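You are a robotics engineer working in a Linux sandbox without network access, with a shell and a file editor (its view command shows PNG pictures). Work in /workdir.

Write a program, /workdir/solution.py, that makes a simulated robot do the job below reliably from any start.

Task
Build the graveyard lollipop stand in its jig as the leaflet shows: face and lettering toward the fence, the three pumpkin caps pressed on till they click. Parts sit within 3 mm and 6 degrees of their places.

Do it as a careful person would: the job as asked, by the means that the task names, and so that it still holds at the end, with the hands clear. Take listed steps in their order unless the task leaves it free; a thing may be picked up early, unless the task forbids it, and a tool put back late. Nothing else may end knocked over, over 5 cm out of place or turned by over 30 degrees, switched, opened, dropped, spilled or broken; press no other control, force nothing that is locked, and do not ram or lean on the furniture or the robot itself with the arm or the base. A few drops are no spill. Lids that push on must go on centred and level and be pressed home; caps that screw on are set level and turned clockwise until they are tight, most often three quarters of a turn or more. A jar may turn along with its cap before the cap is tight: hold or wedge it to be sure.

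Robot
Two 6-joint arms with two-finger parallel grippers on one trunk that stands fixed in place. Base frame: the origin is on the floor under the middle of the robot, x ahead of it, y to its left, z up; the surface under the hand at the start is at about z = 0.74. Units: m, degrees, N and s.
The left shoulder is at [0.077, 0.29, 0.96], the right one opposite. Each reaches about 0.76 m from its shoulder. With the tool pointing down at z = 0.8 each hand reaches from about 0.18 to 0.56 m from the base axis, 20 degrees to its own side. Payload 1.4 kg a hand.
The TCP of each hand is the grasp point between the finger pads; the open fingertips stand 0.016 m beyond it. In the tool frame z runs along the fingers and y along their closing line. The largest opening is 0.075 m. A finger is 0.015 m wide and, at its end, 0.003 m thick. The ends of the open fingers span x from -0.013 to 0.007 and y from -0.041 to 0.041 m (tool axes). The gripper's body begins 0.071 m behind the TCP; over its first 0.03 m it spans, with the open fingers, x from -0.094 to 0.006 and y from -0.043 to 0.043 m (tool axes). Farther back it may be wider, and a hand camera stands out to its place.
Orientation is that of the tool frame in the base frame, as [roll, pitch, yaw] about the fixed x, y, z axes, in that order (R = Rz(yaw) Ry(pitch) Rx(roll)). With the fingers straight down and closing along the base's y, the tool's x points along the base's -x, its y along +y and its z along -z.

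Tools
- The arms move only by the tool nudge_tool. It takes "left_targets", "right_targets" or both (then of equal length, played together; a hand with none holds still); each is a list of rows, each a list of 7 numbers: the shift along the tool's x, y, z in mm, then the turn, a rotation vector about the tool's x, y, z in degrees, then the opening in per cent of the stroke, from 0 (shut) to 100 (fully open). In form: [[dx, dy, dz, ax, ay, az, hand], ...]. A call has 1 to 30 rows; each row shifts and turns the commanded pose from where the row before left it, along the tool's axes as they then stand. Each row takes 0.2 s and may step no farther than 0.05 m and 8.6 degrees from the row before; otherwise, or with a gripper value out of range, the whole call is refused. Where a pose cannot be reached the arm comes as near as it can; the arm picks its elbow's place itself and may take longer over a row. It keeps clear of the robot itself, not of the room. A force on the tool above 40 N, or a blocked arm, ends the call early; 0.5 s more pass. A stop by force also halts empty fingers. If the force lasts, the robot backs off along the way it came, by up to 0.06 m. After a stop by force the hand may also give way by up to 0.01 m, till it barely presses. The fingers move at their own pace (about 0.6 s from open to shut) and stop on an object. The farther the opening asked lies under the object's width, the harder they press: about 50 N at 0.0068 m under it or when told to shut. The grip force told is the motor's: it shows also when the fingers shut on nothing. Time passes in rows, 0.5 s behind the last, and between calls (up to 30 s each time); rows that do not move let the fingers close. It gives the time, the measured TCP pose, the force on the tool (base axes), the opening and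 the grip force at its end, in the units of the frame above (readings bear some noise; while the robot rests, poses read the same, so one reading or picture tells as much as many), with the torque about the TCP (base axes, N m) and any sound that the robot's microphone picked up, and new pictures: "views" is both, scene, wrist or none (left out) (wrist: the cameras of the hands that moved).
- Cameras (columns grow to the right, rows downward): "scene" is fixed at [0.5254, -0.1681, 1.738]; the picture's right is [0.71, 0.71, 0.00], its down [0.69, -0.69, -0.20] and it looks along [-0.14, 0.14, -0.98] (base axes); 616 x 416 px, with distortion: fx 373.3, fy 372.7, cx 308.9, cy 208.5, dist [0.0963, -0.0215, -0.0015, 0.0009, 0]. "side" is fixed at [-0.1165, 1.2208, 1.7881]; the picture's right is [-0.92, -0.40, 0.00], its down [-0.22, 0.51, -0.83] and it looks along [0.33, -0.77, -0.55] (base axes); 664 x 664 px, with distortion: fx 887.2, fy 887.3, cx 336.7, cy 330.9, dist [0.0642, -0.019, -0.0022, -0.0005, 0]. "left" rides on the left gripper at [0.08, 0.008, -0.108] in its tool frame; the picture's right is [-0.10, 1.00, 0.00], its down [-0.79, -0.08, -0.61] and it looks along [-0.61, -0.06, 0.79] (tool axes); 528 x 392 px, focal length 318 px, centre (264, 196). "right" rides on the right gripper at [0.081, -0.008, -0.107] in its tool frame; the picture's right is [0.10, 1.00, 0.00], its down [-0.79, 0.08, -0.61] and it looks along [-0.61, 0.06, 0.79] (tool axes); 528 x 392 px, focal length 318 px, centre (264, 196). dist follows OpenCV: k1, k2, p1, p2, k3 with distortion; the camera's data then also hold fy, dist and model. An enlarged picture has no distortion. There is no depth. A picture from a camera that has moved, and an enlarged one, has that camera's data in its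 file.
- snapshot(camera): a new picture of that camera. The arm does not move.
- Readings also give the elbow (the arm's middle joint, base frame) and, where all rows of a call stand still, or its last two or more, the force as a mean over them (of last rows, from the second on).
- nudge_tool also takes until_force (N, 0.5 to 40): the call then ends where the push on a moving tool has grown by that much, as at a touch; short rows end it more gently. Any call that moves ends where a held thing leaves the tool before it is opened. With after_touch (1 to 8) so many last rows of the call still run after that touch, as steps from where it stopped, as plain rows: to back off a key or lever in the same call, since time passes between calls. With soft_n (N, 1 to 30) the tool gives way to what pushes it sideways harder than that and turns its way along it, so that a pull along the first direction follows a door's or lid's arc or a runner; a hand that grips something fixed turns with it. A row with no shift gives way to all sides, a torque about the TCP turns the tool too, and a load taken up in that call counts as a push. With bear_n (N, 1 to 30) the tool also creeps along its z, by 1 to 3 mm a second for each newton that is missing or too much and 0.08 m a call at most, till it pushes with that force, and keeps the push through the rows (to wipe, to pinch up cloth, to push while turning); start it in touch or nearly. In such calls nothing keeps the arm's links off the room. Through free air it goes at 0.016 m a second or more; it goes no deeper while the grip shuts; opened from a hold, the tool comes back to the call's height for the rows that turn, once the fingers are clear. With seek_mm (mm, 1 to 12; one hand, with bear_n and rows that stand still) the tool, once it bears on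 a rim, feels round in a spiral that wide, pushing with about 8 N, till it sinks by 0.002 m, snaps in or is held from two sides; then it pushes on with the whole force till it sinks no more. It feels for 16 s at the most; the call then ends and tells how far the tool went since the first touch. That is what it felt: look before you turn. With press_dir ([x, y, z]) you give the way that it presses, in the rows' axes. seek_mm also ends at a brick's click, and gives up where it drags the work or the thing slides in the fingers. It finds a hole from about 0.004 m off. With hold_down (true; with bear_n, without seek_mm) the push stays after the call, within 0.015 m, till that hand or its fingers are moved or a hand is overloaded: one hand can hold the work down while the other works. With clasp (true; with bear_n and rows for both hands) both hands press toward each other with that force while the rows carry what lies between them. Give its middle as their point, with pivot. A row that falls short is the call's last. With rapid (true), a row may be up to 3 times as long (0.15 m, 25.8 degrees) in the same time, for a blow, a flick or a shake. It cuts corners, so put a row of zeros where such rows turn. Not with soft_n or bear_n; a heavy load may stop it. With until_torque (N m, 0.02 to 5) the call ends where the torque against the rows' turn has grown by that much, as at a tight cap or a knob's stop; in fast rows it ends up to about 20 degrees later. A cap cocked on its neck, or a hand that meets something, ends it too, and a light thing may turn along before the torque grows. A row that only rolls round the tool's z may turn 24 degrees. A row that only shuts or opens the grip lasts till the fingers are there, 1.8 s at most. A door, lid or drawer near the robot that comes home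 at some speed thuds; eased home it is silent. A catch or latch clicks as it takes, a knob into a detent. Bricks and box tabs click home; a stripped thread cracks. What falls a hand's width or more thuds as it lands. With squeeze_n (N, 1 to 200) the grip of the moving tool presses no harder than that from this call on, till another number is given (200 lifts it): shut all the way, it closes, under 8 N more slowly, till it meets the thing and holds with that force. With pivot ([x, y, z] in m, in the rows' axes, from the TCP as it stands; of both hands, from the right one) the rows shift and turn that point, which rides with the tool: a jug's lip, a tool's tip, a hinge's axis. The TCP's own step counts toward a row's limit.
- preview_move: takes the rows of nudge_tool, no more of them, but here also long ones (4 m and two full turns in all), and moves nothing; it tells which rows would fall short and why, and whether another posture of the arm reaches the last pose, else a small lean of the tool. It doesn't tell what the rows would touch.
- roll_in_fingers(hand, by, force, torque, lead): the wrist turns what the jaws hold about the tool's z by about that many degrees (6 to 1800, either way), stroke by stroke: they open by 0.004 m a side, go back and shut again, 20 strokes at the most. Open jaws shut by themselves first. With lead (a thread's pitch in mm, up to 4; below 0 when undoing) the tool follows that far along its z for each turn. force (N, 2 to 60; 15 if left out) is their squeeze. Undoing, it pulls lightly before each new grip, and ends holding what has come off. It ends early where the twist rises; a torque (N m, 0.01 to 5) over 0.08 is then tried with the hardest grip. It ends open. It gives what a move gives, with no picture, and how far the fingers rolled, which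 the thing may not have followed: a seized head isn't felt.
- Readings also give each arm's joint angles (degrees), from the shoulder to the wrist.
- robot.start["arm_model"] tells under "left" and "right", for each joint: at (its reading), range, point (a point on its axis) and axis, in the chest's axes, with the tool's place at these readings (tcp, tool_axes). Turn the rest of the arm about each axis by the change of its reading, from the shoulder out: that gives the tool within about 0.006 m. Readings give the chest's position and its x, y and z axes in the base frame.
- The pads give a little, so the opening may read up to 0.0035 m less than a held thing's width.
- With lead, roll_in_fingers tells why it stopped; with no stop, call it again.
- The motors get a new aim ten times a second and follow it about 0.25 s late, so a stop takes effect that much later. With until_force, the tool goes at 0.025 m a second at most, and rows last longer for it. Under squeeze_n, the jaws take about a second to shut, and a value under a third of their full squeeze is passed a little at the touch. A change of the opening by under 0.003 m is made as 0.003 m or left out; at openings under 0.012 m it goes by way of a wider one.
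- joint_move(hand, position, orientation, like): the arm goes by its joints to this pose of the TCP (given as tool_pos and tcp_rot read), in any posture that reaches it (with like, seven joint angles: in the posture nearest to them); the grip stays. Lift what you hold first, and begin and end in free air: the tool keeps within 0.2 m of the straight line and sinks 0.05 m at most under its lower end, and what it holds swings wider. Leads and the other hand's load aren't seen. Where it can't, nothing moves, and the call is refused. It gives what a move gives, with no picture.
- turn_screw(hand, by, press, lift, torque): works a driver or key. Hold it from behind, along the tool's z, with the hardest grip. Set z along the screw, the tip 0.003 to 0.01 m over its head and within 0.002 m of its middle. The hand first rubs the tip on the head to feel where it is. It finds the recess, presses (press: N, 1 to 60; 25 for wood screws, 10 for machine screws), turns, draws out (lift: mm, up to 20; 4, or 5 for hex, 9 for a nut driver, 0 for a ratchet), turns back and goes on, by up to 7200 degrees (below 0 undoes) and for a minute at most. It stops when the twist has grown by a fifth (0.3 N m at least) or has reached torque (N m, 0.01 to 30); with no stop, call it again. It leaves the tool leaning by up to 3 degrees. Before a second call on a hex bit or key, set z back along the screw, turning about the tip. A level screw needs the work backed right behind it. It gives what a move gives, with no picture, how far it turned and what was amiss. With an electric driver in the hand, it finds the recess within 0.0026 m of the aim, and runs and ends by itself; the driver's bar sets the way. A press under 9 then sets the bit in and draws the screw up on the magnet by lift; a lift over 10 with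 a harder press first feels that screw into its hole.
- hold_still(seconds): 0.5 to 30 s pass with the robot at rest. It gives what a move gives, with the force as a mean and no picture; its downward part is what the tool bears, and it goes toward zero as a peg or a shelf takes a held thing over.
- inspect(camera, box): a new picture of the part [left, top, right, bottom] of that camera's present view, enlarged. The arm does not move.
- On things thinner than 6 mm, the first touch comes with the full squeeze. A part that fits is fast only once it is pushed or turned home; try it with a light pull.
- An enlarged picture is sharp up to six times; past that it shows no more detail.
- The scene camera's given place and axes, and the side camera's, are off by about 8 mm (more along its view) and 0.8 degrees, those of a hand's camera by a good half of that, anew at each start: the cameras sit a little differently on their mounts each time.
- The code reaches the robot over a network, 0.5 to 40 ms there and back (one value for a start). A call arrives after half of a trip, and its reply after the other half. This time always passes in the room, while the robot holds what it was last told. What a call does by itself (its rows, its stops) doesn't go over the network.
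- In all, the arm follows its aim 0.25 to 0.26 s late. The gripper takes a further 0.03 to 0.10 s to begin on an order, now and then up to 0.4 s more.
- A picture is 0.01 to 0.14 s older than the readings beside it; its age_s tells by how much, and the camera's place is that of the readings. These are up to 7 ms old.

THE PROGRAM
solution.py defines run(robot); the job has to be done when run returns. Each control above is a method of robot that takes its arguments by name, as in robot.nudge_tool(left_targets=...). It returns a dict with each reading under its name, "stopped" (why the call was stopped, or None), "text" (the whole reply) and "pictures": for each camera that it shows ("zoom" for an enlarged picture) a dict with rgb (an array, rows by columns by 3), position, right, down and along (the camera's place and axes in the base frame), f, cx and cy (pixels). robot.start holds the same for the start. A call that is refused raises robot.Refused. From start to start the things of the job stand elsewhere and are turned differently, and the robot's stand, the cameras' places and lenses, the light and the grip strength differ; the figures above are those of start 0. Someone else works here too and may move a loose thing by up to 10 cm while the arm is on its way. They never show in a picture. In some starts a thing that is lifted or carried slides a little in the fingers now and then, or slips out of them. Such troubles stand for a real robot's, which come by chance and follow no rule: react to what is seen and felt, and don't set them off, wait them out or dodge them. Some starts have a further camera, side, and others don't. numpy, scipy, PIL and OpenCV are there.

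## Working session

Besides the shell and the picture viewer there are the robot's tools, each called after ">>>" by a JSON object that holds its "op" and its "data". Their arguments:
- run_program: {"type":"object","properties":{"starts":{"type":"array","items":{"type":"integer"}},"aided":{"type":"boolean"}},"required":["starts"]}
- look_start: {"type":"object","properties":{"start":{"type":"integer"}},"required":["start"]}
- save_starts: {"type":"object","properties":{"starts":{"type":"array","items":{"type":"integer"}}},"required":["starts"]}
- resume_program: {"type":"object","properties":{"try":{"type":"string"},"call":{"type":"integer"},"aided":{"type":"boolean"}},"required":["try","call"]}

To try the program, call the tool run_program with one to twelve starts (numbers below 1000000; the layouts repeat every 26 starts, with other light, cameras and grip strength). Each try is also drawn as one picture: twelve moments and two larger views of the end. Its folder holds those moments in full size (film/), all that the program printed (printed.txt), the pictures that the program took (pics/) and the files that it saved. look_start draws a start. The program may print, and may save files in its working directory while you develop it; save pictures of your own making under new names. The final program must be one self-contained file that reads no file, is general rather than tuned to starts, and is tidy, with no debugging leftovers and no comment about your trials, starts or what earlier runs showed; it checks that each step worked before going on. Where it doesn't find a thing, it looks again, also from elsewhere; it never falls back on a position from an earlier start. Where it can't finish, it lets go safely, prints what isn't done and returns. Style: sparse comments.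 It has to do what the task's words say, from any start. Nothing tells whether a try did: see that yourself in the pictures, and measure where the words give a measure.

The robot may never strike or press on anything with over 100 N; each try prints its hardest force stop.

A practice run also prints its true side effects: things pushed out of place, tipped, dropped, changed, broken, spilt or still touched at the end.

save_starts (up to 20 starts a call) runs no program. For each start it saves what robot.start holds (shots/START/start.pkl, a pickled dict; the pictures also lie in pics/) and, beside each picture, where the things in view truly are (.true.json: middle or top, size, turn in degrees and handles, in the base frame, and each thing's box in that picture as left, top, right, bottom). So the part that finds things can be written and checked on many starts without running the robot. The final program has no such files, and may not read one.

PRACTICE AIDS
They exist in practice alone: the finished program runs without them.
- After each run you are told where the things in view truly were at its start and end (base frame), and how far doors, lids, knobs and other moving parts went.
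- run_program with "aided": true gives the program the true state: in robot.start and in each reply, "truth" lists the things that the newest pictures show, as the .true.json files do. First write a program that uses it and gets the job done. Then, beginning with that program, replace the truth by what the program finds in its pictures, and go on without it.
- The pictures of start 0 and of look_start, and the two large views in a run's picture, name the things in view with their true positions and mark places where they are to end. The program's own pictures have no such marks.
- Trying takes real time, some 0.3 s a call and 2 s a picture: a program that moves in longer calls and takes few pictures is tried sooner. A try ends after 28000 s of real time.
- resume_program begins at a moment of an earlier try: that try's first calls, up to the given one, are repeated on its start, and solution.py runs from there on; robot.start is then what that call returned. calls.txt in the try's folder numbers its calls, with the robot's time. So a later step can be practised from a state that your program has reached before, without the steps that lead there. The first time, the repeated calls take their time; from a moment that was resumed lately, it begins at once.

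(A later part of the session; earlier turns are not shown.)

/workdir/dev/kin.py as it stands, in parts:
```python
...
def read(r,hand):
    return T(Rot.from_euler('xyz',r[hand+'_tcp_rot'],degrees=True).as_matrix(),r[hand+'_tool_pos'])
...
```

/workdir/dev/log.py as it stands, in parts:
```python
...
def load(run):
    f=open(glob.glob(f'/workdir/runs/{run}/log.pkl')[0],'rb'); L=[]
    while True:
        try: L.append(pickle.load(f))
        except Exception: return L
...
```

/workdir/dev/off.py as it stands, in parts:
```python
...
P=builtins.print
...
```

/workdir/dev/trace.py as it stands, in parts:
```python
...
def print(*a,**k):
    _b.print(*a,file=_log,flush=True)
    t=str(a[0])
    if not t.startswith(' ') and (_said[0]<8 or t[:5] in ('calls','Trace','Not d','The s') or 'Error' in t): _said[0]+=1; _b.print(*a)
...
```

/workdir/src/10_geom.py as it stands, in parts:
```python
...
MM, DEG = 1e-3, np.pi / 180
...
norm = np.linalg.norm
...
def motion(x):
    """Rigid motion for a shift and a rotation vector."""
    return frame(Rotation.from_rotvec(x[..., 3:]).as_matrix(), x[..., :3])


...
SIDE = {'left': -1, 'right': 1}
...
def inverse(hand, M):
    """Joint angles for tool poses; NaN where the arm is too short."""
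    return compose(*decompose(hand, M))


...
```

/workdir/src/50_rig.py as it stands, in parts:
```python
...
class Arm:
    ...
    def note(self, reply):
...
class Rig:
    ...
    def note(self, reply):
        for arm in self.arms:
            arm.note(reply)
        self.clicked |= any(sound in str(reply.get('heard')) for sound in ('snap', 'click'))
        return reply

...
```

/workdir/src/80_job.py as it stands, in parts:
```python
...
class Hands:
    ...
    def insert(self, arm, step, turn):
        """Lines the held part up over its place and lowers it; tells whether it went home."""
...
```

View /tmp/s.png

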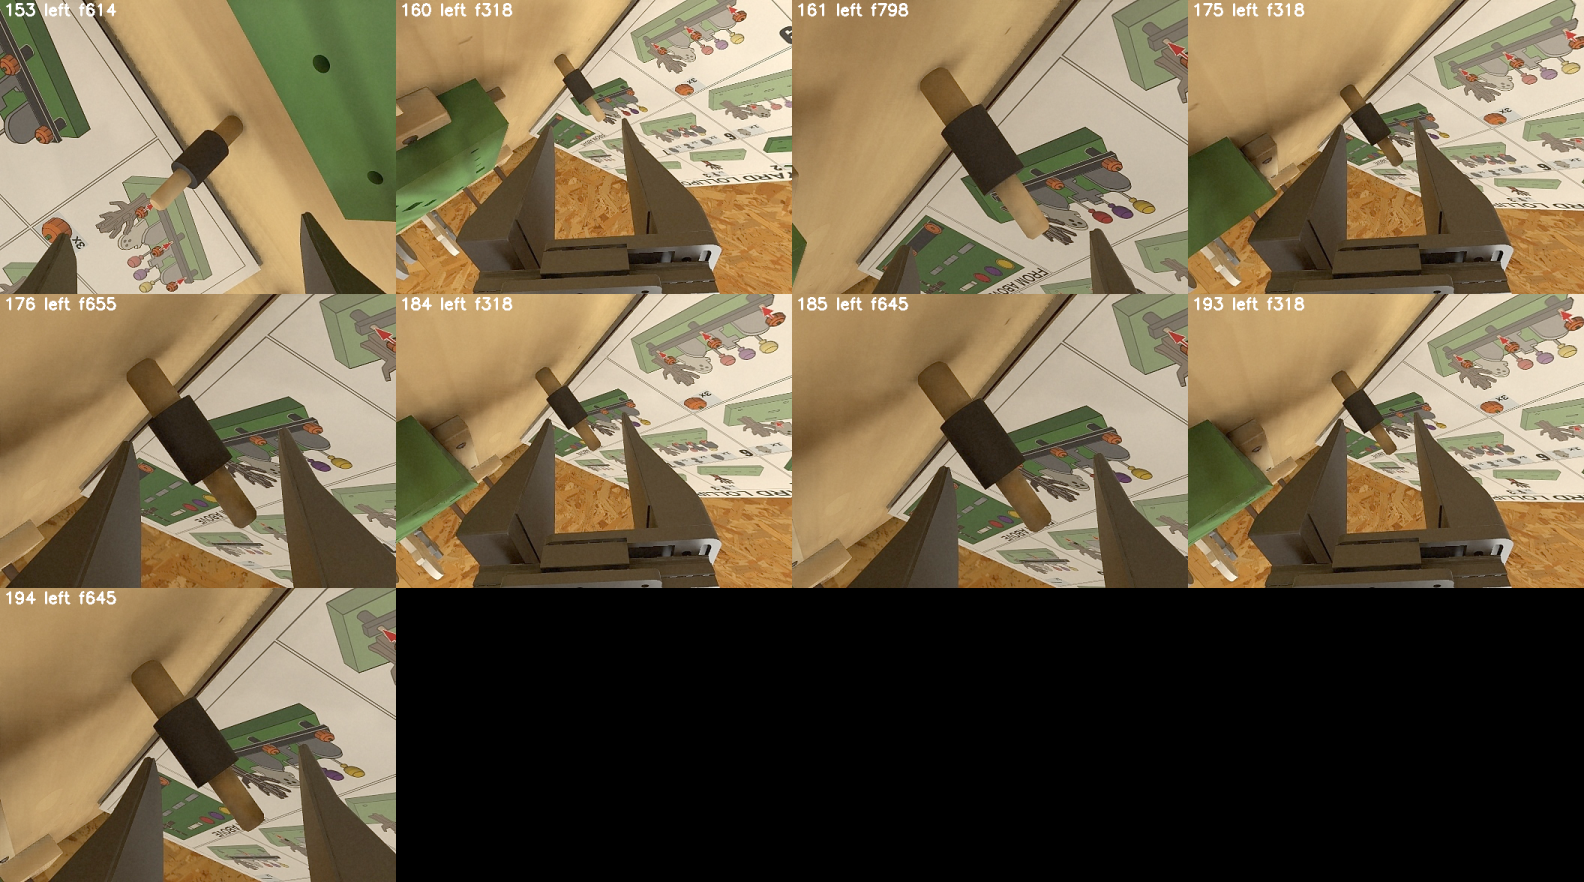

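```bash
cd /workdir && cat src/50_rig.py
```

```text
# ------------------------------------------------------------------- robot

# Unknowns of an arm: joint zeros, sag under load, shift and turn of its camera and of its mount, shift of its tool.
ARM_SPREAD = np.r_[0.5, 0.5, 0.5, 2.6, 1.6, 2.8, 0, 0.025, 0.06, 0.14, 0, 0, [4.5 * MM] * 3, [0.35 * DEG] * 3,
                   [2 * MM] * 3, 0.25 * DEG, 0.3 * DEG, 0, [3.5 * MM] * 3]
SAG = np.array([0, 0.025, 0.04, 0.16, 0, 0])
DOWNWARD = np.array([0.0, 30, 90, 60, 90, 0])
BASE_SPREAD = np.array([0.02, 0.02, 1.5])
PLAY = 0.07
LEVER = np.array([0.5, 0.5, 0.4, 0.25, 0.2, 0.1]) * DEG
FRICTION = np.array([0.2, 0.5, -0.7, 0.7, 0.5, 0.5])
STIFFNESS = np.array([80.0, 80, 80, 10, 10, 10]) * DEG
PARKED = np.array([0.0, -48, 124, 73, 90, 0])
RAISED = np.array([0.0, -30, 75, 25, 90, 0])


def zero_errors(read, errors):
    return errors[..., :6] + (SAG + errors[..., 6:12]) * gravity(read)


def tool_shift(hand, errors):
    """The shift with which the readings make up for the joint zeros while the tool points down."""
    return errors[..., 24:] + 1.1 * (forward(hand, DOWNWARD) - forward(hand, DOWNWARD + errors[..., :6]))[..., :3, 3]


def true_joints(hand, read, errors):
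    return displaced(hand, read + zero_errors(read, errors), tool_shift(hand, errors))


def true_stand(hand, errors):
    at = frame(None, mount(hand))
    return at @ rx(-0.4 * SIDE[hand]) @ ry(-0.35) @ motion(errors[..., 18:24]) @ inv(at)


def camera_pose(picture):
    axes = np.array([picture['right'], picture['down'], picture['along']]).T
    return frame(Rotation.from_matrix(axes).as_matrix(), picture['position'])


def rows_through(start, aims):
    """Steps of permitted length through the poses, and for each step the pose that it heads for."""
    steps = twist(inv(np.concatenate([start[None], aims[:-1]])) @ aims)
    counts = np.maximum(norm(steps[:, :3], axis=1) / 0.048, norm(steps[:, 3:], axis=1) / DEG / 8.4).astype(int) + 1
    ways = [motion(np.linspace(0, 1, count + 1)[:, None] * step) for step, count in zip(steps, counts)]
    return np.vstack([twist(inv(way[:-1]) @ way[1:]) for way in ways]), np.repeat(np.arange(len(aims)), counts)


class Arm:
    def __init__(self, hand):
        self.hand = hand
        self.errors = np.zeros(len(ARM_SPREAD))
        self.stand = true_stand(hand, self.errors)
        self.balance = np.ones(3)
        self.opening = WIDE
        self.held = self.grip = self.span = self.aim = self.sent = None
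        self.stopped = False

    def note(self, reply):
        def value(name):
            return np.array(reply[f'{self.hand}_{name}'], float)

        self.reading = frame(Rotation.from_euler('xyz', value('tcp_rot'), degrees=True).as_matrix(), value('tool_pos'))
        self.read = inverse(self.hand, self.reading)
        if not self.read[2] > STRAIGHT + 4:
            self.read = np.delete(value('joint angles'), 2)
        self.width = float(value('grip_width'))
        self.force = value('ft_force')  # dev
        if self.held:
            self.held.pose = self.pose @ self.grip

    def allow_for_lag(self):
        """Has further moves count from where the arm has come to rest, unless something is holding it off."""
        self.aim = self.reading if norm((self.reading - self.sent)[:3, 3]) < 0.016 else self.sent

    def forward(self, q):
        return forward(self.hand, q, self.stand)

    def inverse(self, pose):
        return inverse(self.hand, inv(self.stand) @ pose)

    def reachable(self, poses):
        """The poses before the first that is out of reach."""
        return poses[np.isfinite(self.inverse(poses)).all(1).cumprod() > 0]

    @property
    def q(self):
        return true_joints(self.hand, self.read, self.errors)

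    @property
    def pose(self):
        return self.forward(self.q)

    @property
    def stretched(self):
        return self.q[2] < 55

    @property
    def commanded(self):
        q = true_joints(self.hand, inverse(self.hand, self.aim), self.errors)
        return q if np.isfinite(q).all() else self.q

    @property
    def lens(self):
        return LENS[self.hand] @ motion(self.errors[12:18])

    def about_read(self, q):
        q = displaced(self.hand, q, tool_shift(self.hand, self.errors), -1)
        return q - zero_errors(q - zero_errors(q, self.errors), self.errors)

    def as_read(self, q):
        read = self.about_read(q)
        return 2 * read - self.about_read(true_joints(self.hand, read, self.errors))

    def leeway(self, q):
        """Room to each joint's limits, in degrees; other limits of the posture are scaled to count alike."""
        read = self.about_read(q)
        room = np.minimum(read - Q_LOW, Q_HIGH - read)
        room[..., 0] = np.minimum(room[..., 0], (np.minimum(wrist_radius(read), wrist_radius(q)) - 0.05) / 0.004)
        elbow = np.array((read[..., 2] - STRAIGHT - 7) / 2.5)
        folded = (read[..., 2] > 118) & (room.min(-1) > -9)
        elbow[folded] = gap_to_own_arm(self.hand, read[folded]) / (0.8 * MM)
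        room[..., 2] = np.minimum(room[..., 2], elbow)
        return np.nan_to_num(room, nan=-9)

    def strain(self, q):
        """Cost of postures: it grows toward the limits and is infinite past them."""
        room = self.leeway(q)
        return np.where(room.min(-1) > 0, np.exp(-np.abs(room) / 4).sum(-1), np.inf)

    def lean(self, q, point):
        """How far the joints have to be sent beyond the posture q for each newton of downward push at the point."""
        wrench = -np.r_[UP, np.cross(point - self.forward(q)[:3, 3], UP)]
        return wrench @ jacobian(self.hand, q) / STIFFNESS

    def spheres(self, q=None, opening=None):
        """Centres and radii of the spheres round the arm and what it holds."""
        q = self.q if q is None else q
        X, radii = arm_at(self, q, self.width if opening is None else opening), RADII
        if self.held:
            skin = SKINS[self.held.kind]
            X = np.concatenate([X, apply(self.forward(q) @ self.grip, skin)], -2)
            radii = np.r_[radii, np.full(len(skin), MM)]
        return X, radii

    def hold(self):
        return Grip(self, inv(self.grip), self.span)

    def blockers(self):
        half = shift(y=self.width / 2)
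        return [(FINGER, self.pose @ half), (FINGER, self.pose @ np.diag([1, -1, 1, 1]) @ half), (PALM, self.pose)]


SKINS = {kind: shape.skin() for kind, shape in SHAPES.items()}


class Rig:
    """Both arms, their calibration against the base, and the things round them."""

    def __init__(self, robot):
        self.robot = robot
        self.arms = [Arm(hand) for hand in SIDE]
        self.clicked = False
        self.note(robot.start)
        for arm in self.arms:
            arm.aim = arm.sent = arm.reading
        self.things = [fixture(np.eye(4), (-130, 160), (-445, 445), (790, 854)),
                       zone(np.eye(4), (-130, 164), (-449, 449), (786, 858)),
                       zone(np.eye(4), (-130, 10), (-50, 50), (850, 1800))]
        self.base = None
        self.sightings = []
        self.z = np.zeros(3 + 2 * len(ARM_SPREAD))
        self.root = np.eye(len(self.z))

    def note(self, reply):
        for arm in self.arms:
            arm.note(reply)
        self.clicked |= any(sound in str(reply.get('heard')) for sound in ('snap', 'click'))
        return reply

    def other(self, arm):
        return self.arms[arm is self.arms[0]]

    def loose(self, *but):
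        """The things whose place is known and that no hand holds."""
        held = [arm.held for arm in self.arms]
        return [thing for thing in self.things if not thing.lost and thing not in (*but, *held)]

    # Calibration

    def unknowns(self, z, arm):
        n = len(ARM_SPREAD)
        x, y, turn = np.moveaxis(z[..., :3] * BASE_SPREAD, -1, 0)
        first = 3 + n * self.arms.index(arm)
        return shift(x, y) @ self.first_base @ rz(turn), z[..., first:first + n] * ARM_SPREAD

    def camera_on_base(self, z, arm, read):
        base, errors = self.unknowns(z, arm)
        tool = forward(arm.hand, true_joints(arm.hand, read, errors), true_stand(arm.hand, errors))
        return inv(base) @ tool @ LENS[arm.hand] @ motion(errors[..., 12:18])

    def sensitivity(self, arm, read):
        """Change of the camera's pose, in its own axes, with the unknowns and with the joints' play."""
        back = inv(self.camera_on_base(self.z, arm, read))
        by_z = twist(back @ self.camera_on_base(self.z + 0.01 * np.eye(len(self.z)), arm, read)).T / 0.01
        play = PLAY + np.repeat([0, 10], 3) * norm(tool_shift(arm.hand, arm.errors))
        return by_z, twist(back @ self.camera_on_base(self.z, arm, read + np.diag(play))).T

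    def eye(self, arm):
        by_z, by_play = self.sensitivity(arm, arm.read)
        A = np.c_[1.5 * by_z @ self.root, 1.5 * by_play, np.diag([0.5 * MM] * 3 + [0.1 * DEG] * 3)]
        pose = arm.pose @ arm.lens
        guess = Guess(pose, about=pose)
        guess.root = np.linalg.cholesky(A @ A.T)
        return Eye(guess, arm.balance, self.hands())

    def learn(self, arm, eye):
        """Refits the unknowns with one more sighting of the base."""
        A = np.c_[adjoint(inv(eye.pose)) @ eye.guess.gain(), self.sensitivity(arm, arm.read)[1]]
        whiten = np.linalg.inv(np.linalg.cholesky(A @ A.T + np.diag([0.2 * MM] * 3 + [0.03 * DEG] * 3) ** 2))
        self.sightings.append((arm, arm.read, inv(eye.pose) @ self.base.pose, whiten))
        self.adjust()

    def adjust(self):
        for _ in range(3):
            H, g = np.eye(len(self.z)), -self.z
            for seer, read, back, whiten in self.sightings:
                off = whiten @ twist(back @ self.camera_on_base(self.z, seer, read))
                J = whiten @ self.sensitivity(seer, read)[0]
                weight = 1 / np.sqrt(1 + (off @ off / 20) ** 2)
                H, g = H + weight * J.T @ J, g - weight * J.T @ off
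            self.z = self.z + np.linalg.solve(H, g)
        self.root = np.linalg.cholesky(np.linalg.inv(H))
        for arm in self.arms:
            self.base.pose, arm.errors = self.unknowns(self.z, arm)
            arm.stand = true_stand(arm.hand, arm.errors)

    # Pictures

    def hands(self):
        return [blocker for arm in self.arms for blocker in arm.blockers()]

    def blockers(self, *but):
        return [(thing.shape, thing.pose) for thing in self.things
                if thing not in but and thing.kind != 'zone' and not thing.lost]

    def wait(self, seconds=0.5):
        self.note(self.robot.hold_still(seconds=seconds))

    def look(self, arm):
        self.wait()
        return View(self.robot.snapshot(camera=arm.hand)['pictures'][arm.hand], self.eye(arm))

    def enlarge(self, camera, view, X):
        """An enlarged picture of the part of a view that shows the points X, or None."""
        uv = view.project(X)
        if not view.shows(uv, 0).any():
            return None
        uv = np.clip(uv, 0, view.size)
        most = min(4.0, 4500 * norm(X.mean(0) - view.eye.pose[:3, 3]) / view.f)
        size = view.size * max(((uv.max(0) - uv.min(0) + 16) / view.size).max(), 1 / most)
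        if size[0] > 0.8 * view.size[0]:
            return None
        corner = np.clip((uv.max(0) + uv.min(0) - size) / 2, 0, view.size - size)
        box = [int(v) for v in (*corner, *(corner + size))]
        return View(self.robot.inspect(camera=camera, box=box)['pictures']['zoom'], view.eye)

    # Motion

    def clearance(self, arm, q, opening=None, things=None, apart=0.012):
        X, radii = arm.spheres(q, opening)
        return np.minimum(gap_to_room(X, radii, self.loose() if things is None else things),
                          gap_to_spheres(X, radii, *self.other(arm).spheres()) - apart)

    def send(self, arm, aims, spare=4, **options):
        """Plays commanded poses. A few that the arm cannot reach are left out; at more it stops before them."""
        while len(aims):
            lag = arm.sent @ inv(arm.aim)
            steps, heads = rows_through(arm.sent, drawn_in(arm.hand, lag @ aims))
            rows = np.c_[steps[:30, :3] / MM, steps[:30, 3:] / DEG, np.full(len(steps[:30]), 100 * arm.opening / WIDE)]
            targets = {arm.hand + '_targets': rows.tolist()}
            short = norm(steps) > 1e-6 and re.search(r'short: row (\d+)', self.call('preview_move', **targets)['text'])
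            if short:
                beyond = heads[int(short[1]) - 1]
                print('      SHORT', short.string[:150])  # dev
                if not spare:
                    self.send(arm, aims[:beyond], 0, **options)
                    raise Trouble(f'the {arm.hand} arm cannot go on')
                aims, spare = np.delete(aims, beyond, 0), spare - 1
                continue
            reply = self.note(self.call('nudge_tool', **targets, **options))
            if reply['stopped']:
                arm.aim, arm.sent, arm.stopped = arm.reading, arm.reading, True
                raise Trouble(f"the {arm.hand} arm was stopped: {reply['stopped']}")
            moved = functools.reduce(np.matmul, motion(steps[:30]))
            arm.aim, arm.sent = arm.aim @ moved, arm.sent @ moved
            aims = aims[np.unique(heads[30:])]

    def call(self, tool, **arguments):
        try:
            return getattr(self.robot, tool)(**arguments)
        except self.robot.Refused as refusal:
            raise Trouble(f'a move was refused: {refusal}') from None

    def follow(self, arm, path, tremble=0.0, fade=1.8):
        """Follows joint angles. A tremble, which dies away at the end, keeps the joints' friction from biasing them."""
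        tail = np.r_[np.arange(fade, 0.1, -0.2), 0, 0]
        sway = np.r_[np.full(len(path), tremble), tail] * (-1) ** np.arange(len(path) + len(tail))
        path = np.vstack([path] + [path[-1]] * len(tail))
        self.send(arm, forward(arm.hand, arm.as_read(path) + sway[:, None] * FRICTION))

    def straight(self, arm, pose, step):
        """Joint angles along the straight way from the commanded pose."""
        start = arm.forward(arm.commanded)
        way = twist(inv(start) @ pose)
        count = int(max(norm(way[:3]) / step, norm(way[3:]) / DEG / 4)) + 1
        path = arm.inverse(between(start, pose, count))
        if np.isnan(path).any():
            raise Trouble('out of reach')
        return path

    def line(self, arm, pose, step=0.008, tremble=1.0, fade=1.2):
        self.follow(arm, self.straight(arm, pose, step), tremble, fade)

    def miss(self, arm, pose):
        off = twist(inv(arm.pose) @ pose)
        return norm(off[:3]) + 0.05 * norm(off[3:])

    def settle(self, arm, pose, within=1.0 * MM, tries=3, fade=1.8):
        """Moves to a pose in free air, making up for where the arm comes to rest."""
        for _ in range(tries):
            if self.miss(arm, pose) < within:
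                break
            self.line(arm, pose, fade=fade)
            if arm.stretched:
                self.wait()
            arm.allow_for_lag()

    def set_opening(self, arm, opening):
        opening = float(np.clip(opening, 0, WIDE))
        if opening != arm.opening:
            arm.opening = opening
            self.send(arm, np.array([arm.aim] * 3))

    def shut(self, arm, forces):
        arm.opening = 0.0
        for force in forces:
            self.send(arm, np.array([arm.aim] * 3), squeeze_n=force)
            self.wait()

    def waypoints(self, arm, ends):
        """Postures that may serve on the way between two others."""
        tools = arm.forward(ends)
        aside = np.repeat(tools, 12, 0)
        aside[:, :3, 3] += RNG.uniform((-0.03, -0.06, 0.01), (0.08, 0.06, 0.1), (24, 3))
        offsets = [shift(z=h) @ tools for h in (0.03, 0.07, 0.13)] + [tools @ shift(z=-d) for d in (0.04, 0.09)]
        blend = RNG.uniform(0, 1, (36, 1))
        high = RNG.normal(blend * ends[0] + (1 - blend) * ends[1] - (0, 20, 0, 0, 0, 0), (15, 15, 18, 15, 15, 30))
        raised = [ends - (0, a, b, 0, 0, 0) for a, b in ((8, 0), (18, 0), (25, -15), (40, -25), (0, 15), (10, 25))]
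        nodes = np.vstack([arm.inverse(np.concatenate([aside, *offsets])), *raised, high, PARKED, RAISED])
        return nodes[np.isfinite(arm.strain(nodes))]

    def way_out(self, arm, q, opening):
        """Small steps that back the hand out of a cramped posture."""
        way, leeway = [q], min(arm.leeway(q).min(), 0)
        while len(way) < 16 and self.clearance(arm, way[-1][None], opening)[0] < 0.015:
            steps = way[-1] + unit(RNG.standard_normal((150, 6))) * 0.007 / LEVER
            steps = steps[arm.leeway(steps).min(1) >= leeway]
            if not len(steps):
                break
            tool = arm.forward(way[-1])
            moved = arm.forward(steps)[:, :3, 3] - tool[:3, 3]
            way.append(steps[np.argmax(self.clearance(arm, steps, opening) + 0.15 * moved @ (UP - tool[:3, 2]))])
        return np.array(way)

    def route(self, arm, goal):
        """Joint waypoints of a free way to the goal, or None."""
        opening = arm.width if arm.held else max(arm.width, arm.opening)
        way = self.connect(arm, np.array([arm.q, goal]), opening, 1.5 * MM)
        for slack in (1.5, 3, 5):
            if way is None:
                first, last = (self.way_out(arm, q, opening) for q in (arm.q, goal))
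                way = self.connect(arm, np.array([first[-1], last[-1]]), opening, slack * MM)
                way = way if way is None else np.vstack([first[:-1], way, last[-2::-1]])
        return way

    def connect(self, arm, ends, opening, slack):
        nodes = self.waypoints(arm, ends)
        nodes = np.vstack([ends, nodes[self.clearance(arm, nodes, opening) > 0.004]])
        at_ends, leeway = self.clearance(arm, ends, opening), min(arm.leeway(ends).min(), 0) - 1
        length = norm((nodes[:, None] - nodes) * LEVER, axis=2) + 0.03
        free = set()

        def blocked(i, j):
            q = np.linspace(nodes[i], nodes[j], int(length[i, j] / 0.008))
            need = (at_ends + 0.15 * norm((q[:, None] - ends) * LEVER, axis=2)).min(1)
            return (arm.leeway(q).min() < leeway
                    or (self.clearance(arm, q, opening) < np.minimum(need, 0.015) - slack).any())

        for _ in range(200):
            before = dijkstra(length, indices=0, return_predecessors=True)[1]
            if before[1] < 0:
                break
            way = [1]
            while way[0]:
                way.insert(0, before[way[0]])
            for i, j in zip(way, way[1:]):
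                if (i, j) not in free and blocked(i, j):
                    length[i, j] = length[j, i] = np.inf
                    break
                free.add((i, j))
            else:
                return nodes[way]
        return None

    def draw_out(self, arm):
        """Lifts the held part straight out of whatever it sits in."""
        tools = arm.reachable(shift(z=np.arange(0, 0.16, 0.005)) @ arm.pose)
        skins = apply(tools @ arm.grip, SKINS[arm.held.kind])
        gaps = np.minimum(gap_to_things(skins, np.zeros(skins.shape[1]), self.loose()), 4 * MM)
        if len(gaps) and gaps[0] < 1 * MM:
            self.line(arm, tools[gaps.argmax()], 0.004)

    def move(self, arm, goal):
        """Takes the arm to joint angles by a free way, parking the other arm if it is in the way."""
        if not np.isfinite(goal).all():
            raise Trouble('out of reach')
        if arm.held:
            self.draw_out(arm)
        other = self.other(arm)
        crowded = gap_to_spheres(*arm.spheres(goal[None]), *other.spheres())[0] < 0.012
        way = None if crowded else self.route(arm, goal)
        if way is None and norm((other.q - PARKED) * LEVER) > 0.02:
            self.travel(other, self.route(other, PARKED))
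            way = self.route(arm, goal)
        self.travel(arm, way)

    def travel(self, arm, way):
        if way is None:
            raise Trouble('no free way for the arm')
        path = []
        for a, b in zip(way, way[1:]):
            tools = arm.forward(np.linspace(a, b, 21))
            steps = twist(inv(tools[:-1]) @ tools[1:])
            count = int(20 * (norm(steps.reshape(-1, 2, 3), axis=2) / (0.03, 7 * DEG)).max()) + 2
            share = np.linspace(0, 1, count + 1)[1:, None]
            path += [a + (b - a) * share, b[None]]
        path = np.vstack([way[0], *path])
        self.follow(arm, path[1:])
        arm.allow_for_lag()
        if self.miss(arm, arm.forward(way[-1])) > 0.025:
            self.follow(arm, path[norm((path - arm.q) * LEVER, axis=1).argmin()::-1])
            arm.allow_for_lag()
            raise Trouble('the arm fell short')

    def park(self, arm):
        if norm((arm.q - PARKED) * LEVER) > 0.02:
            self.move(arm, PARKED)

    def vantages(self, arm, point, distances, count=600, tilts=(-15, 60), lift=0.25):
        """Random postures from which the hand's camera has the point in view, clear of the fingers."""
        toward = point - mount(arm.hand)
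        yaw = np.arctan2(toward[1], toward[0]) / DEG + RNG.uniform(-90, 90, count)
        roll = RNG.uniform(-110, 110, count) * RNG.uniform(0, 1, count) ** 0.5
        tools = tool_pose(yaw, RNG.uniform(*tilts, count), roll)
        spot = unit(np.array([0, -lift, 1])) * RNG.uniform(*distances, (count, 1))
        tools[:, :3, 3] = point - (tools @ arm.lens @ frame(None, spot))[:, :3, 3]
        q = arm.inverse(tools)
        return q[arm.strain(q) < 0.6]
```

```bash
cd /workdir && sed -n 100,256p src/10_geom.py; cat dev/log.py; cat > /tmp/j.py <<'E'
import sys; sys.path.insert(0,'/workdir/dev')
A=sys.argv[1:]
exec(open('/workdir/dev/rep.py').read())
np.set_printoptions(precision=2,suppress=True,linewidth=200)
def hist(run):
    L=load(run); arms={h:Arm(h) for h in SIDE}; sent={}; out=[]
    for h,a in arms.items(): a.note(L[0][2]); sent[h]=a.reading
    for i,(n,kw,r) in enumerate(L):
        if 'left_tool_pos' not in r or n not in('nudge_tool','hold_still'): continue
        for h,a in arms.items():
            a.note(r); rows=kw.get(h+'_targets'); W=None
            if rows:
                rows=np.array(rows); W=[]
                for m in motion(np.c_[rows[:,:3]*MM,rows[:,3:6]*DEG]): sent[h]=sent[h]@m; W.append(sent[h])
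                if r['stopped']: sent[h]=a.reading
            out.append((i,h,n,W,sent[h],a.reading,a.read))
    return out
if A:
  for i,h,n,W,s,r,q in hist(A[0]):
    if int(A[2])<=i<=int(A[3]) and h==A[1]:
        qs=inverse(h,s); P(i,n[:4],len(W or []),'sent',s[:3,3]*1000,'lag',(r-s)[:3,3]*1000,'q sent',qs[:4],'dq',(q-qs))
E
python3 /tmp/j.py 056_start1044 left 156 210
```

```text
def heading(M):
    return np.arctan2(M[1, 0], M[0, 0]) / DEG


def swing(u, v):
    """The smallest rotation that takes direction u to v."""
    return motion(np.r_[0, 0, 0, unit(np.cross(u, v)) * angle(u, v) * DEG])


def between(A, B, n):
    """n poses on the straight way from A to B, the last being B."""
    return A @ motion(np.arange(1, n + 1)[:, None] / n * twist(inv(A) @ B))


def adjoint(M):
    R = M[:3, :3]
    return np.block([[R, np.cross(M[:3, 3], R.T).T], [np.zeros((3, 3)), R]])


def grid(*axes):
    return [a.ravel() for a in np.meshgrid(*axes, indexing='ij')]


def box_points(low, high):
    return np.array(list(itertools.product(*zip(low, high))))


class Guess:
    """An uncertain pose: about @ motion(root @ z) @ inv(about) @ pose, z being unit noise."""

    def __init__(self, pose, mm=0.0, degrees=0.0, about=None):
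        self.pose = pose
        self.about = frame(None, pose[:3, 3]) if about is None else about
        self.root = np.diag(np.r_[np.broadcast_to(mm, 3) * MM, np.broadcast_to(degrees, 3) * DEG])

    def at(self, z):
        return self.about @ motion(z @ self.root.T) @ inv(self.about) @ self.pose

    def gain(self):
        return adjoint(self.about) @ self.root

    def narrowed(self, z, cov):
        new = Guess(self.at(z), about=self.about)
        new.root = self.root @ np.linalg.cholesky(cov + 1e-12 * np.eye(6))
        return new

    def spread(self, point):
        """Largest standard deviation of a point that rides on the pose."""
        A = self.gain()
        return norm(A[:3] + np.cross(A[3:].T, point).T, 2)


# -------------------------------------------------------------- kinematics

SIDE = {'left': -1, 'right': 1}
Q_LOW = np.array([-148.0, -88, 2, -88, 2, -118])
Q_HIGH = np.array([173.0, 118, 175, 88, 178, 118])
SHOULDER, UPPER, FORE, CRANK, WRIST, REACH, ASIDE = 0.02, 0.264, 0.245, 0.06, 0.074, 0.1665, 0.044
LOWER, STRAIGHT = np.hypot(FORE, CRANK), np.arctan2(CRANK, FORE) / DEG
LENS = {'left': shift(0.0797, 0.008, -0.1073) @ rz(95.7) @ rx(-37.86),
        'right': shift(0.0795, -0.0077, -0.1076) @ rz(84.5) @ rx(-37.86)}


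def mount(hand):
    return np.array([0.06, -0.3 * SIDE[hand], 0.96])


def links(hand, q, stand=np.eye(4)):
    """Frames of upper arm, forearm, wrist and tool."""
    s = SIDE[hand]
    q = np.moveaxis(np.asarray(q, float), -1, 0)
    upper = stand @ frame(None, mount(hand)) @ rz(s * q[0]) @ shift(SHOULDER) @ ry(q[1])
    fore = upper @ shift(z=UPPER) @ ry(q[2])
    wrist = fore @ shift(-CRANK, 0, FORE) @ ry(q[3])
    tool = wrist @ shift(z=WRIST) @ rx(s * (q[4] - 90)) @ rz(s * q[5]) @ shift(ASIDE, 0, REACH)
    return upper, fore, wrist, tool


def forward(hand, q, stand=np.eye(4)):
    return links(hand, q, stand)[3]


def decompose(hand, M):
    """For tool poses: first joint, slope and length of the line from shoulder to wrist, pitch, last two joints."""
    s = SIDE[hand]
    w = apply(M, [-ASIDE, 0, -REACH]) - mount(hand)
    turn = np.arctan2(w[..., 1], w[..., 0]) / DEG
    R = rz(-turn) @ M
    lean = np.arcsin(np.clip(-R[..., 1, 2], -1, 1)) / DEG
    pitch = np.arctan2(R[..., 0, 2], R[..., 2, 2]) / DEG % 360
    R = rx(-lean) @ ry(-pitch) @ R
    roll = np.arctan2(R[..., 1, 0], R[..., 0, 0]) / DEG
    u = np.hypot(w[..., 0], w[..., 1]) - SHOULDER - WRIST * np.sin(pitch * DEG)
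    v = w[..., 2] - WRIST * np.cos(pitch * DEG)
    return s * turn, np.arctan2(u, v), np.hypot(u, v), pitch, 90 + s * lean, s * roll


def compose(first, slope, length, pitch, fifth, sixth):
    k = (length ** 2 - UPPER ** 2 - LOWER ** 2) / (2 * UPPER * LOWER)
    bend = np.arccos(np.where(np.abs(k) <= 1, k, np.nan))
    lift = (slope - np.arctan2(LOWER * np.sin(bend), UPPER + LOWER * np.cos(bend))) / DEG
    elbow = bend / DEG + STRAIGHT
    return np.stack([first, lift, elbow, pitch - lift - elbow, fifth, sixth], -1)


def inverse(hand, M):
    """Joint angles for tool poses; NaN where the arm is too short."""
    return compose(*decompose(hand, M))


def span_of(elbow):
    """Distance from the shoulder to the wrist."""
    return np.sqrt(UPPER ** 2 + LOWER ** 2 + 2 * UPPER * LOWER * np.cos((elbow - STRAIGHT) * DEG))


def drawn_in(hand, M):
    """Tool poses, brought nearer where the arm would be too straight to follow them well."""
    first, slope, length, *rest = decompose(hand, M)
    longest = np.full_like(length, span_of(STRAIGHT + 9))
    return np.where((length > longest)[:, None, None], forward(hand, compose(first, slope, longest, *rest)), M)


def displaced(hand, q, by, sign=1):
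    """Joint angles with the tool shifted. Along a nearly straight arm the shift fades away."""
    first, slope, length, *rest = decompose(hand, frame(None, sign * by) @ forward(hand, q))
    before, soft = span_of(q[..., 2]), 2 * MM + 0.7 * np.maximum(by[..., 0], 0)
    slack = soft * np.log1p(np.expm1((UPPER + LOWER - before) / soft) * np.exp((before - length) / soft))
    return compose(first, slope, UPPER + LOWER - np.maximum(slack, 1e-9), *rest)


def wrist_radius(q):
    """How far the wrist stands before the first joint's axis."""
    leans = np.cumsum(q[..., 1:4], -1) - (0, STRAIGHT, 0)
    return SHOULDER + np.sin(leans * DEG) @ (UPPER, LOWER, WRIST)


def jacobian(hand, q):
    """Shift and turn of the tool, in base axes, per radian of each joint."""
    tool = forward(hand, q)
    moved = twist(inv(tool) @ forward(hand, q + 0.01 * np.eye(6))) / (0.01 * DEG)
    return np.c_[moved[:, :3] @ tool[:3, :3].T, moved[:, 3:] @ tool[:3, :3].T].T


def gravity(q):
    """Rough load on each joint, N m."""
    wrist = 1.5 * np.sin(q[..., 1:4].sum(-1) * DEG)
    elbow = wrist + 5.1 * np.sin((q[..., 1] + q[..., 2] - STRAIGHT) * DEG)
    shoulder = elbow + 8.5 * np.sin(q[..., 1] * DEG)
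    zero = np.zeros_like(wrist)
    return np.stack([zero, shoulder, elbow, wrist, zero, zero], -1)


def tool_pose(yaw, tilt, roll=0.0):
    """Fingers down, then leant by tilt toward the heading yaw."""
    return rz(yaw) @ ry(180 - np.asarray(tilt, float)) @ rz(roll)


import pickle,sys,glob,numpy as np
np.set_printoptions(precision=3,suppress=True,linewidth=200)
def load(run):
    f=open(glob.glob(f'/workdir/runs/{run}/log.pkl')[0],'rb'); L=[]
    while True:
        try: L.append(pickle.load(f))
        except Exception: return L
if __name__=='__main__':
    L=load(sys.argv[1]); a,b=int(sys.argv[2]),int(sys.argv[3])
    for i,(n,kw,r) in list(enumerate(L))[a:b]:
        h=[x for x in ('left','right') if x+'_targets' in kw]
        if n!='nudge_tool': print(i,n,{k:v for k,v in kw.items()}); continue
        h=h[0]; print(i,h,len(kw[h+'_targets']),'pos',np.array(r[h+'_tool_pos']),'q',np.array(r[h+'_joint angles']).round(),'F',r[h+'_ft_force'],'w',r[h+'_grip_width'],r['stopped'] or '',r.get('heard') or '')
        if len(sys.argv)>4: print('   ',r['text'][:int(sys.argv[4])])
156 nudg 30 sent [704.72  45.76 800.78] lag [-1.12 -0.56 -4.88] q sent [ 18.72  69.7   61.05 -14.08] dq [ 0.12  0.46  0.03 -0.26  0.21  0.21]
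158 nudg 6 sent [704.24  44.62 797.34] lag [-0.14  0.38 -0.94] q sent [ 18.92  70.2   60.35 -13.38] dq [-0.05  0.1  -0.1   0.17 -0.13 -0.1 ]
159 hold 0 sent [704.24  44.62 797.34] lag [-0.14  0.38 -0.94] q sent [ 18.92  70.2   60.35 -13.38] dq [-0.05  0.1  -0.1   0.17 -0.13 -0.1 ]
163 nudg 15 sent [721.8   29.36 786.68] lag [-1.1   0.44 -2.28] q sent [19.81 78.37 46.02 -7.51] dq [ 0.02 -0.1   0.69 -0.52  0.14  0.11]
164 hold 0 sent [721.8   29.36 786.68] lag [-1.1   0.54 -2.28] q sent [19.81 78.37 46.02 -7.51] dq [-0.   -0.07  0.57 -0.35  0.04  0.07]
166 nudg 12 sent [722.7   29.19 787.97] lag [-0.7  -0.49 -0.97] q sent [19.77 78.55 45.33 -6.99] dq [ 0.04  0.04  0.02  0.13 -0.09 -0.2 ]
167 hold 0 sent [722.7   29.19 787.97] lag [-0.7  -0.49 -1.07] q sent [19.77 78.55 45.33 -6.99] dq [ 0.04  0.05  0.01  0.12 -0.09 -0.2 ]
169 nudg 11 sent [735.37  18.2  778.95] lag [-0.17 -0.4  -0.05] q sent [20.39 88.54 26.72  1.46] dq [ 0.    0.23 -0.54  0.41 -0.15 -0.05]
170 hold 0 sent [735.37  18.2  778.95] lag [-0.17 -0.4   0.05] q sent [20.39 88.54 26.72  1.46] dq [ 0.    0.21 -0.52  0.42 -0.15 -0.05]
172 nudg 9 sent [734.79  18.09 777.79] lag [-0.89  0.31 -2.99] q sent [20.43 88.37 27.29  1.14] dq [-0.08  0.34 -0.27  0.28 -0.39 -0.18]
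173 hold 0 sent [734.79  18.09 777.79] lag [-0.89  0.31 -2.99] q sent [20.43 88.37 27.29  1.14] dq [-0.08  0.34 -0.27  0.28 -0.39 -0.18]
174 hold 0 sent [734.79  18.09 777.79] lag [-0.89  0.31 -2.99] q sent [20.43 88.37 27.29  1.14] dq [-0.08  0.34 -0.27  0.28 -0.39 -0.18]
178 nudg 9 sent [735.19  17.05 781.19] lag [-1.29  0.95 -5.99] q sent [20.61 88.24 26.74  1.82] dq [-0.07  0.44  0.13 -0.11 -0.17 -0.17]
179 hold 0 sent [735.19  17.05 781.19] lag [-1.29  0.95 -5.89] q sent [20.61 88.24 26.74  1.82] dq [-0.07  0.42  0.15 -0.1  -0.17 -0.17]
181 nudg 9 sent [735.59  16.42 784.1 ] lag [ 0.41  0.38 -0.1 ] q sent [20.6  88.17 26.33  2.2 ] dq [-0.04 -0.07  0.31 -0.42 -0.03 -0.14]
182 hold 0 sent [735.59  16.42 784.1 ] lag [ 0.41  0.38 -0.1 ] q sent [20.6  88.17 26.33  2.2 ] dq [-0.04 -0.07  0.31 -0.42 -0.03 -0.14]
183 hold 0 sent [735.59  16.42 784.1 ] lag [ 0.41  0.38 -0.1 ] q sent [20.6  88.17 26.33  2.2 ] dq [-0.02 -0.12  0.43 -0.5   0.08 -0.08]
187 nudg 9 sent [733.53  16.35 778.64] lag [-0.83  0.05 -2.74] q sent [20.65 88.76 25.72  3.04] dq [-0.04 -0.07  0.76 -0.64 -0.25  0.  ]
188 hold 0 sent [733.53  16.35 778.64] lag [-0.73  0.05 -2.74] q sent [20.65 88.76 25.72  3.04] dq [-0.04  0.02  0.57 -0.54 -0.26  0.  ]
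190 nudg 9 sent [734.68  16.69 781.27] lag [ 0.52 -0.99  2.13] q sent [20.66 88.7  25.42  3.19] dq [ 0.03  0.24 -0.86  0.47 -0.15 -0.17]
191 hold 0 sent [734.68  16.69 781.27] lag [ 0.62 -0.99  2.13] q sent [20.66 88.7  25.42  3.19] dq [ 0.03  0.35 -1.08  0.59 -0.16 -0.18]
192 hold 0 sent [734.68  16.69 781.27] lag [ 0.62 -0.89  2.13] q sent [20.66 88.7  25.42  3.19] dq [ 0.02  0.31 -1.    0.54 -0.17 -0.18]
196 nudg 9 sent [733.07  17.3  778.83] lag [-0.17  0.6  -0.43] q sent [20.71 88.49 25.89  3.61] dq [-0.05 -0.48  1.19 -0.81 -0.06 -0.03]
197 hold 0 sent [733.07  17.3  778.83] lag [-0.17  0.6  -0.43] q sent [20.71 88.49 25.89  3.61] dq [-0.05 -0.48  1.19 -0.81 -0.06 -0.03]
199 nudg 9 sent [733.88  15.71 781.38] lag [ 1.52 -0.81  5.22] q sent [20.79 89.44 23.38  5.13] dq [-0.02 -0.36  0.05 -0.31 -0.19 -0.18]
200 hold 0 sent [733.88  15.71 781.38] lag [ 1.52 -0.81  5.22] q sent [20.79 89.44 23.38  5.13] dq [-0.02 -0.36  0.05 -0.31 -0.19 -0.18]
201 nudg 3 sent [733.88  15.71 781.38] lag [ 1.72 -1.11  5.22] q sent [20.79 89.44 23.38  5.13] dq [-0.04 -0.24 -0.06 -0.46 -0.38 -0.2 ]
202 hold 0 sent [733.88  15.71 781.38] lag [ 1.72 -1.11  5.12] q sent [20.79 89.44 23.38  5.13] dq [-0.04 -0.22 -0.08 -0.46 -0.38 -0.2 ]
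203 nudg 3 sent [733.88  15.71 781.38] lag [ 1.72 -1.01  5.12] q sent [20.79 89.44 23.38  5.13] dq [-0.05 -0.27  0.01 -0.51 -0.38 -0.21]
204 hold 0 sent [733.88  15.71 781.38] lag [ 1.72 -1.01  5.12] q sent [20.79 89.44 23.38  5.13] dq [-0.05 -0.27  0.01 -0.51 -0.38 -0.21]
206 nudg 9 sent [734.08  15.51 781.28] lag [ 1.82 -1.11  4.82] q sent [20.76 89.53 23.35  4.93] dq [-0.01 -0.44  0.54 -1.01 -0.2  -0.13]
207 nudg 3 sent [734.08  15.51 781.28] lag [ 2.12 -1.71  6.22] q sent [20.76 89.53 23.35  4.93] dq [ 0.07 -0.75  1.06 -1.5  -0.02 -0.1 ]
209 nudg 8 sent [734.38  15.21 780.87] lag [-0.58  0.29 -3.27] q sent [20.77 89.43 23.87  4.21] dq [-0.06  0.31  0.01 -0.16 -0.26 -0.15]
210 hold 0 sent [734.38  15.21 780.87] lag [-0.68  0.29 -3.27] q sent [20.77 89.43 23.87  4.21] dq [-0.05  0.2   0.24 -0.28 -0.26 -0.15]
```

```bash
cd /workdir && ls runs/*/log.pkl | tail -40 | tr '\n' ' '; cat > /tmp/j2.py <<'E'
import sys,glob,pickle; sys.argv=sys.argv[:1]
exec(open('/tmp/j.py').read())
D=[]
for f in sorted(glob.glob('/workdir/runs/*/log.pkl'))[-34:]:
    run=f.split('/')[-2]
    try: H=hist(run)
    except Exception as e: P(run,e); continue
    for hand in SIDE:
        G=[x for x in H if x[1]==hand]; prev=None
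        for k,(i,h,n,W,s,r,q) in enumerate(G):
            if W and len(W)>=8 and k>0:
                s0,r0=G[k-1][4],G[k-1][5]
                if norm((r-s)[:3,3])>0.03: break
                D.append((run,i,len(W),norm((s-s0)[:3,3]),q,(r0-s0)[:3,3],(r0-s)[:3,3],(r-s)[:3,3],inverse(h,s),G[k-1][6],s[2,3]))
pickle.dump(D,open('/tmp/D.pkl','wb')); P(len(D))
E
time python3 /tmp/j2.py
```

```text
runs/028_start3/log.pkl runs/028_start4/log.pkl runs/028_start6/log.pkl runs/028_start7/log.pkl runs/029_start3/log.pkl runs/034_start12/log.pkl runs/034_start3/log.pkl runs/034_start5/log.pkl runs/035_start12/log.pkl runs/035_start3/log.pkl runs/035_start8/log.pkl runs/036_start36/log.pkl runs/038_start18/log.pkl runs/038_start19/log.pkl runs/041_start43/log.pkl runs/041_start69/log.pkl runs/041_start82/log.pkl runs/041_start95/log.pkl runs/042_start121/log.pkl runs/042_start147/log.pkl runs/042_start44/log.pkl runs/042_start69/log.pkl runs/044_start108/log.pkl runs/044_start134/log.pkl runs/044_start173/log.pkl runs/044_start199/log.pkl runs/054_start528/log.pkl runs/054_start533/log.pkl runs/054_start788/log.pkl runs/054_start793/log.pkl runs/055_start528/log.pkl runs/055_start533/log.pkl runs/055_start788/log.pkl runs/055_start793/log.pkl runs/056_start1040/log.pkl runs/056_start1044/log.pkl runs/056_start1051/log.pkl runs/056_start1056/log.pkl runs/056_start1058/log.pkl runs/056_start1060/log.pkl 3926
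real	0m5.220s
user	0m4.892s
sys	0m0.335s
```

```bash
cd /workdir && cat > /tmp/j3.py <<'E'
import pickle,numpy as np
np.set_printoptions(precision=2,suppress=True,linewidth=200)
D=pickle.load(open('/tmp/D.pkl','rb'))
for lo,hi in ((0,32),(32,42),(42,55),(55,75),(75,180)):
  for rows in ((9,9),(10,11),(12,12),(13,16)):
    S=[d for d in D if lo<=d[4][2]<hi and rows[0]<=d[2]<=rows[1] and d[3]<(0.008 if rows[0] in(9,12) else 0.03) and d[10]>0.77]
    if len(S)<5: continue
    lag=np.array([d[7] for d in S])*1000; l0=np.array([d[5] for d in S])*1000; e0=np.array([d[6] for d in S])*1000
    A=np.c_[np.ones(len(S)),l0[:,2],e0[:,2]]; c=np.linalg.lstsq(A,lag[:,2],rcond=None)[0]
    print((lo,hi),rows,len(S),'mean',lag.mean(0),'sd',lag.std(0),'diff sd',(lag-l0).std(0),'c',c,'res',(lag[:,2]-A@c).std().round(2))
for run in sorted({d[0] for d in D}):
    S=[d for d in D if d[0]==run and d[4][2]<42 and d[2]<=12 and d[3]<0.025]
    if S: print(run,' '.join(f'{d[1]}:{d[7][2]*1000:.1f}' + ('*' if d[2]==12 else '') for d in S[:30]))
E
python3 /tmp/j3.py
```

```text
(0, 32) (9, 9) 52 mean [ 0.27  0.15 -0.66] sd [1.19 1.21 3.65] diff sd [1.08 0.76 3.71] c [-0.35  0.52 -0.04] res 3.47
(0, 32) (10, 11) 22 mean [ 0.72 -0.05  0.31] sd [1.68 1.08 2.68] diff sd [2.49 0.99 6.42] c [ 0.75  0.09 -0.12] res 2.53
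(0, 32) (13, 16) 14 mean [ 0.25 -0.12 -0.44] sd [1.   0.96 1.35] diff sd [2.11 1.21 4.13] c [ 0.61 -0.11  0.05] res 1.2
(32, 42) (9, 9) 15 mean [0.38 0.36 0.38] sd [0.62 1.17 2.28] diff sd [1.03 0.64 2.68] c [0.82 0.34 0.05] res 2.02
(32, 42) (10, 11) 13 mean [ 0.2  -0.09 -0.11] sd [0.8  0.98 2.43] diff sd [1.02 1.01 2.86] c [-0.82  0.08  0.16] res 2.18
(32, 42) (12, 12) 6 mean [ 0.36 -0.21 -0.45] sd [1.01 0.5  1.86] diff sd [0.85 0.7  3.05] c [-0.71 -0.11 -0.07] res 1.8
(32, 42) (13, 16) 15 mean [-0.41  0.02 -0.94] sd [1.12 0.79 1.89] diff sd [1.18 1.27 2.68] c [-0.45 -0.01  0.06] res 1.59
(42, 55) (9, 9) 19 mean [-0.2   0.18 -0.74] sd [1.13 0.93 2.01] diff sd [1.   0.63 2.66] c [0.2  0.23 0.22] res 1.42
(42, 55) (10, 11) 20 mean [-0.12 -0.08 -1.2 ] sd [0.95 0.62 2.26] diff sd [0.81 0.9  3.34] c [-0.75  0.25 -0.06] res 2.15
(42, 55) (12, 12) 57 mean [-0.2  -0.09 -0.85] sd [0.91 0.94 1.62] diff sd [0.82 0.59 2.1 ] c [-0.51  0.64 -0.23] res 1.41
(42, 55) (13, 16) 78 mean [-0.14 -0.14 -0.82] sd [1.28 0.93 1.93] diff sd [0.98 0.87 2.54] c [-0.98  0.2   0.02] res 1.87
(55, 75) (9, 9) 55 mean [-1.5   2.51 -5.67] sd [1.04 1.67 4.26] diff sd [0.86 0.76 3.14] c [ 1.45  1.09 -0.27] res 2.9
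(55, 75) (10, 11) 79 mean [-1.28  2.16 -5.71] sd [1.1  1.75 3.93] diff sd [0.78 0.66 2.49] c [ 0.74  0.94 -0.17] res 2.37
(55, 75) (12, 12) 57 mean [-0.69  1.46 -5.63] sd [1.08 1.71 4.72] diff sd [0.75 0.5  2.36] c [-1.53  1.12 -0.28] res 2.04
(55, 75) (13, 16) 44 mean [-0.36  0.09 -2.08] sd [0.87 1.21 2.76] diff sd [0.68 1.25 3.22] c [-1.68  0.37  0.02] res 2.24
(75, 180) (9, 9) 306 mean [-3.23  3.07 -0.94] sd [4.77 4.34 3.15] diff sd [1.07 0.82 2.46] c [-0.11  0.78  0.1 ] res 2.42
(75, 180) (10, 11) 332 mean [-4.04  3.07 -0.74] sd [5.32 4.85 2.21] diff sd [0.83 0.78 1.83] c [-0.42  0.61  0.11] res 1.66
(75, 180) (12, 12) 206 mean [-6.79  5.91 -1.98] sd [6.42 6.83 1.59] diff sd [0.64 0.58 1.14] c [-0.52  0.92 -0.18] res 1.04
(75, 180) (13, 16) 82 mean [-3.11  1.91 -1.66] sd [5.13 4.85 1.76] diff sd [0.84 0.59 1.87] c [-1.22  0.46  0.03] res 1.35
034_start3 91:-2.2
035_start3 1317:2.2
035_start8 25:0.1
038_start18 176:2.9 178:4.2 183:1.0 185:-0.5
038_start19 165:3.0 167:4.9 172:5.1 174:4.7
041_start43 23:-2.3 172:-2.8 174:-1.0 179:1.0 181:-2.3 100:-0.6
041_start69 29:-2.4 162:-0.3 164:-2.8 169:-15.3 171:3.4 177:8.3 180:2.7 217:1.2* 219:1.8 221:2.5 226:2.7 228:3.2 234:-0.7 237:9.2 278:-1.4 280:1.0 289:-2.7 292:4.6
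041_start82 23:-1.7 169:3.5 171:5.5 180:0.7* 250:-1.7 252:-2.6 257:-1.7 259:-1.5
041_start95 29:-1.1 163:-0.3 165:0.7 170:-0.6 172:-1.1
042_start121 163:-0.2 166:-0.7 176:-5.0 218:-0.0* 221:1.7 224:3.6 230:4.8 233:5.8 239:7.2 242:8.6 248:10.3 251:11.9 258:-3.4*
042_start147 170:-1.8 173:-2.8 179:-2.0 182:-2.1
042_start44 162:0.9 165:3.4 171:1.6 174:0.4 180:2.2 183:1.9
042_start69 29:0.8 164:-0.6 167:-5.4 173:-1.9 176:-1.4 186:-3.4 189:0.2 233:2.7 236:5.8 246:1.4 249:13.1 291:10.1 294:21.5 300:12.2 303:23.3 343:4.2 346:7.5 354:7.0 357:14.2 382:-0.5
044_start108 24:0.4 167:-0.8 170:1.3 176:3.5 179:5.8 185:7.5 188:9.2 194:11.0 197:12.9 267:1.2 286:2.3 289:-2.0 295:5.3 298:0.7 304:2.2 307:3.9 313:1.3 316:-2.6 323:5.8 326:0.9
044_start134 23:-3.7* 29:-0.5 172:3.8 175:7.6 181:9.3 184:10.9 190:13.7 193:16.2 199:4.0 202:7.2 287:-3.2 290:1.1 296:2.6 299:1.9 305:-1.7 308:-3.3 314:-1.7 317:3.8 99:0.8
044_start173 23:-2.2 177:-4.6 180:-4.4 190:-3.1 219:-0.3 238:-0.6 241:1.2 247:3.2 250:5.2 256:7.1 259:8.7 265:11.1 268:13.2 275:-3.1*
044_start199 172:0.6 175:-0.0 181:-0.9 184:-0.7 194:3.8 241:3.2 244:6.6
054_start528 23:-3.0 154:-1.4 173:2.6 176:6.8 186:5.2 189:15.5 242:6.7 245:10.6
054_start533 99:1.6 105:0.2 166:0.3* 169:2.8 172:3.9 178:4.9 181:6.0 187:7.5 190:8.2 196:9.9 199:11.4 208:4.3
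054_start788 222:1.8 248:10.3 251:18.4 277:-2.1* 352:-3.7 369:7.4 372:15.3 378:1.5 381:0.2 490:1.7 493:2.2 431:2.9 434:5.4 444:2.9 447:9.9
054_start793 175:0.2 178:1.2
055_start528 23:1.7 272:4.0 308:0.7 317:3.5
055_start533 95:-1.3 101:1.6 157:-3.8* 162:-2.0 165:-2.0 207:1.5 215:-1.4
055_start788 176:0.4 246:0.3 251:3.5 254:-0.4 306:1.1 309:2.5 319:4.6 361:1.5 364:3.2 370:7.9 373:11.4 420:9.6 423:19.7 429:2.6 432:5.5 442:1.3 445:10.8 489:2.4 492:3.5 498:5.2 501:6.5 507:10.4 510:14.0 516:15.9 519:2.4
055_start793 123:-0.4 165:1.6* 169:-3.2* 172:-2.2 703:-4.1 706:-4.8
056_start1044 169:-0.1 172:-3.0 178:-6.0 181:-0.1 187:-2.7 190:2.1 196:-0.4 199:5.2 206:4.8 209:-3.3 229:1.1 314:-3.1 340:0.1 540:2.1 543:4.5 549:6.9 552:9.6 558:11.6 561:11.1 567:14.3 570:16.6
056_start1051 41:-3.5 114:-2.4 120:-2.0
056_start1056 165:-0.4
056_start1058 110:-1.4 166:0.9 169:3.3
056_start1060 50:0.6 167:1.3 170:3.5 179:0.6 185:1.4 188:2.7 106:-6.1*
```

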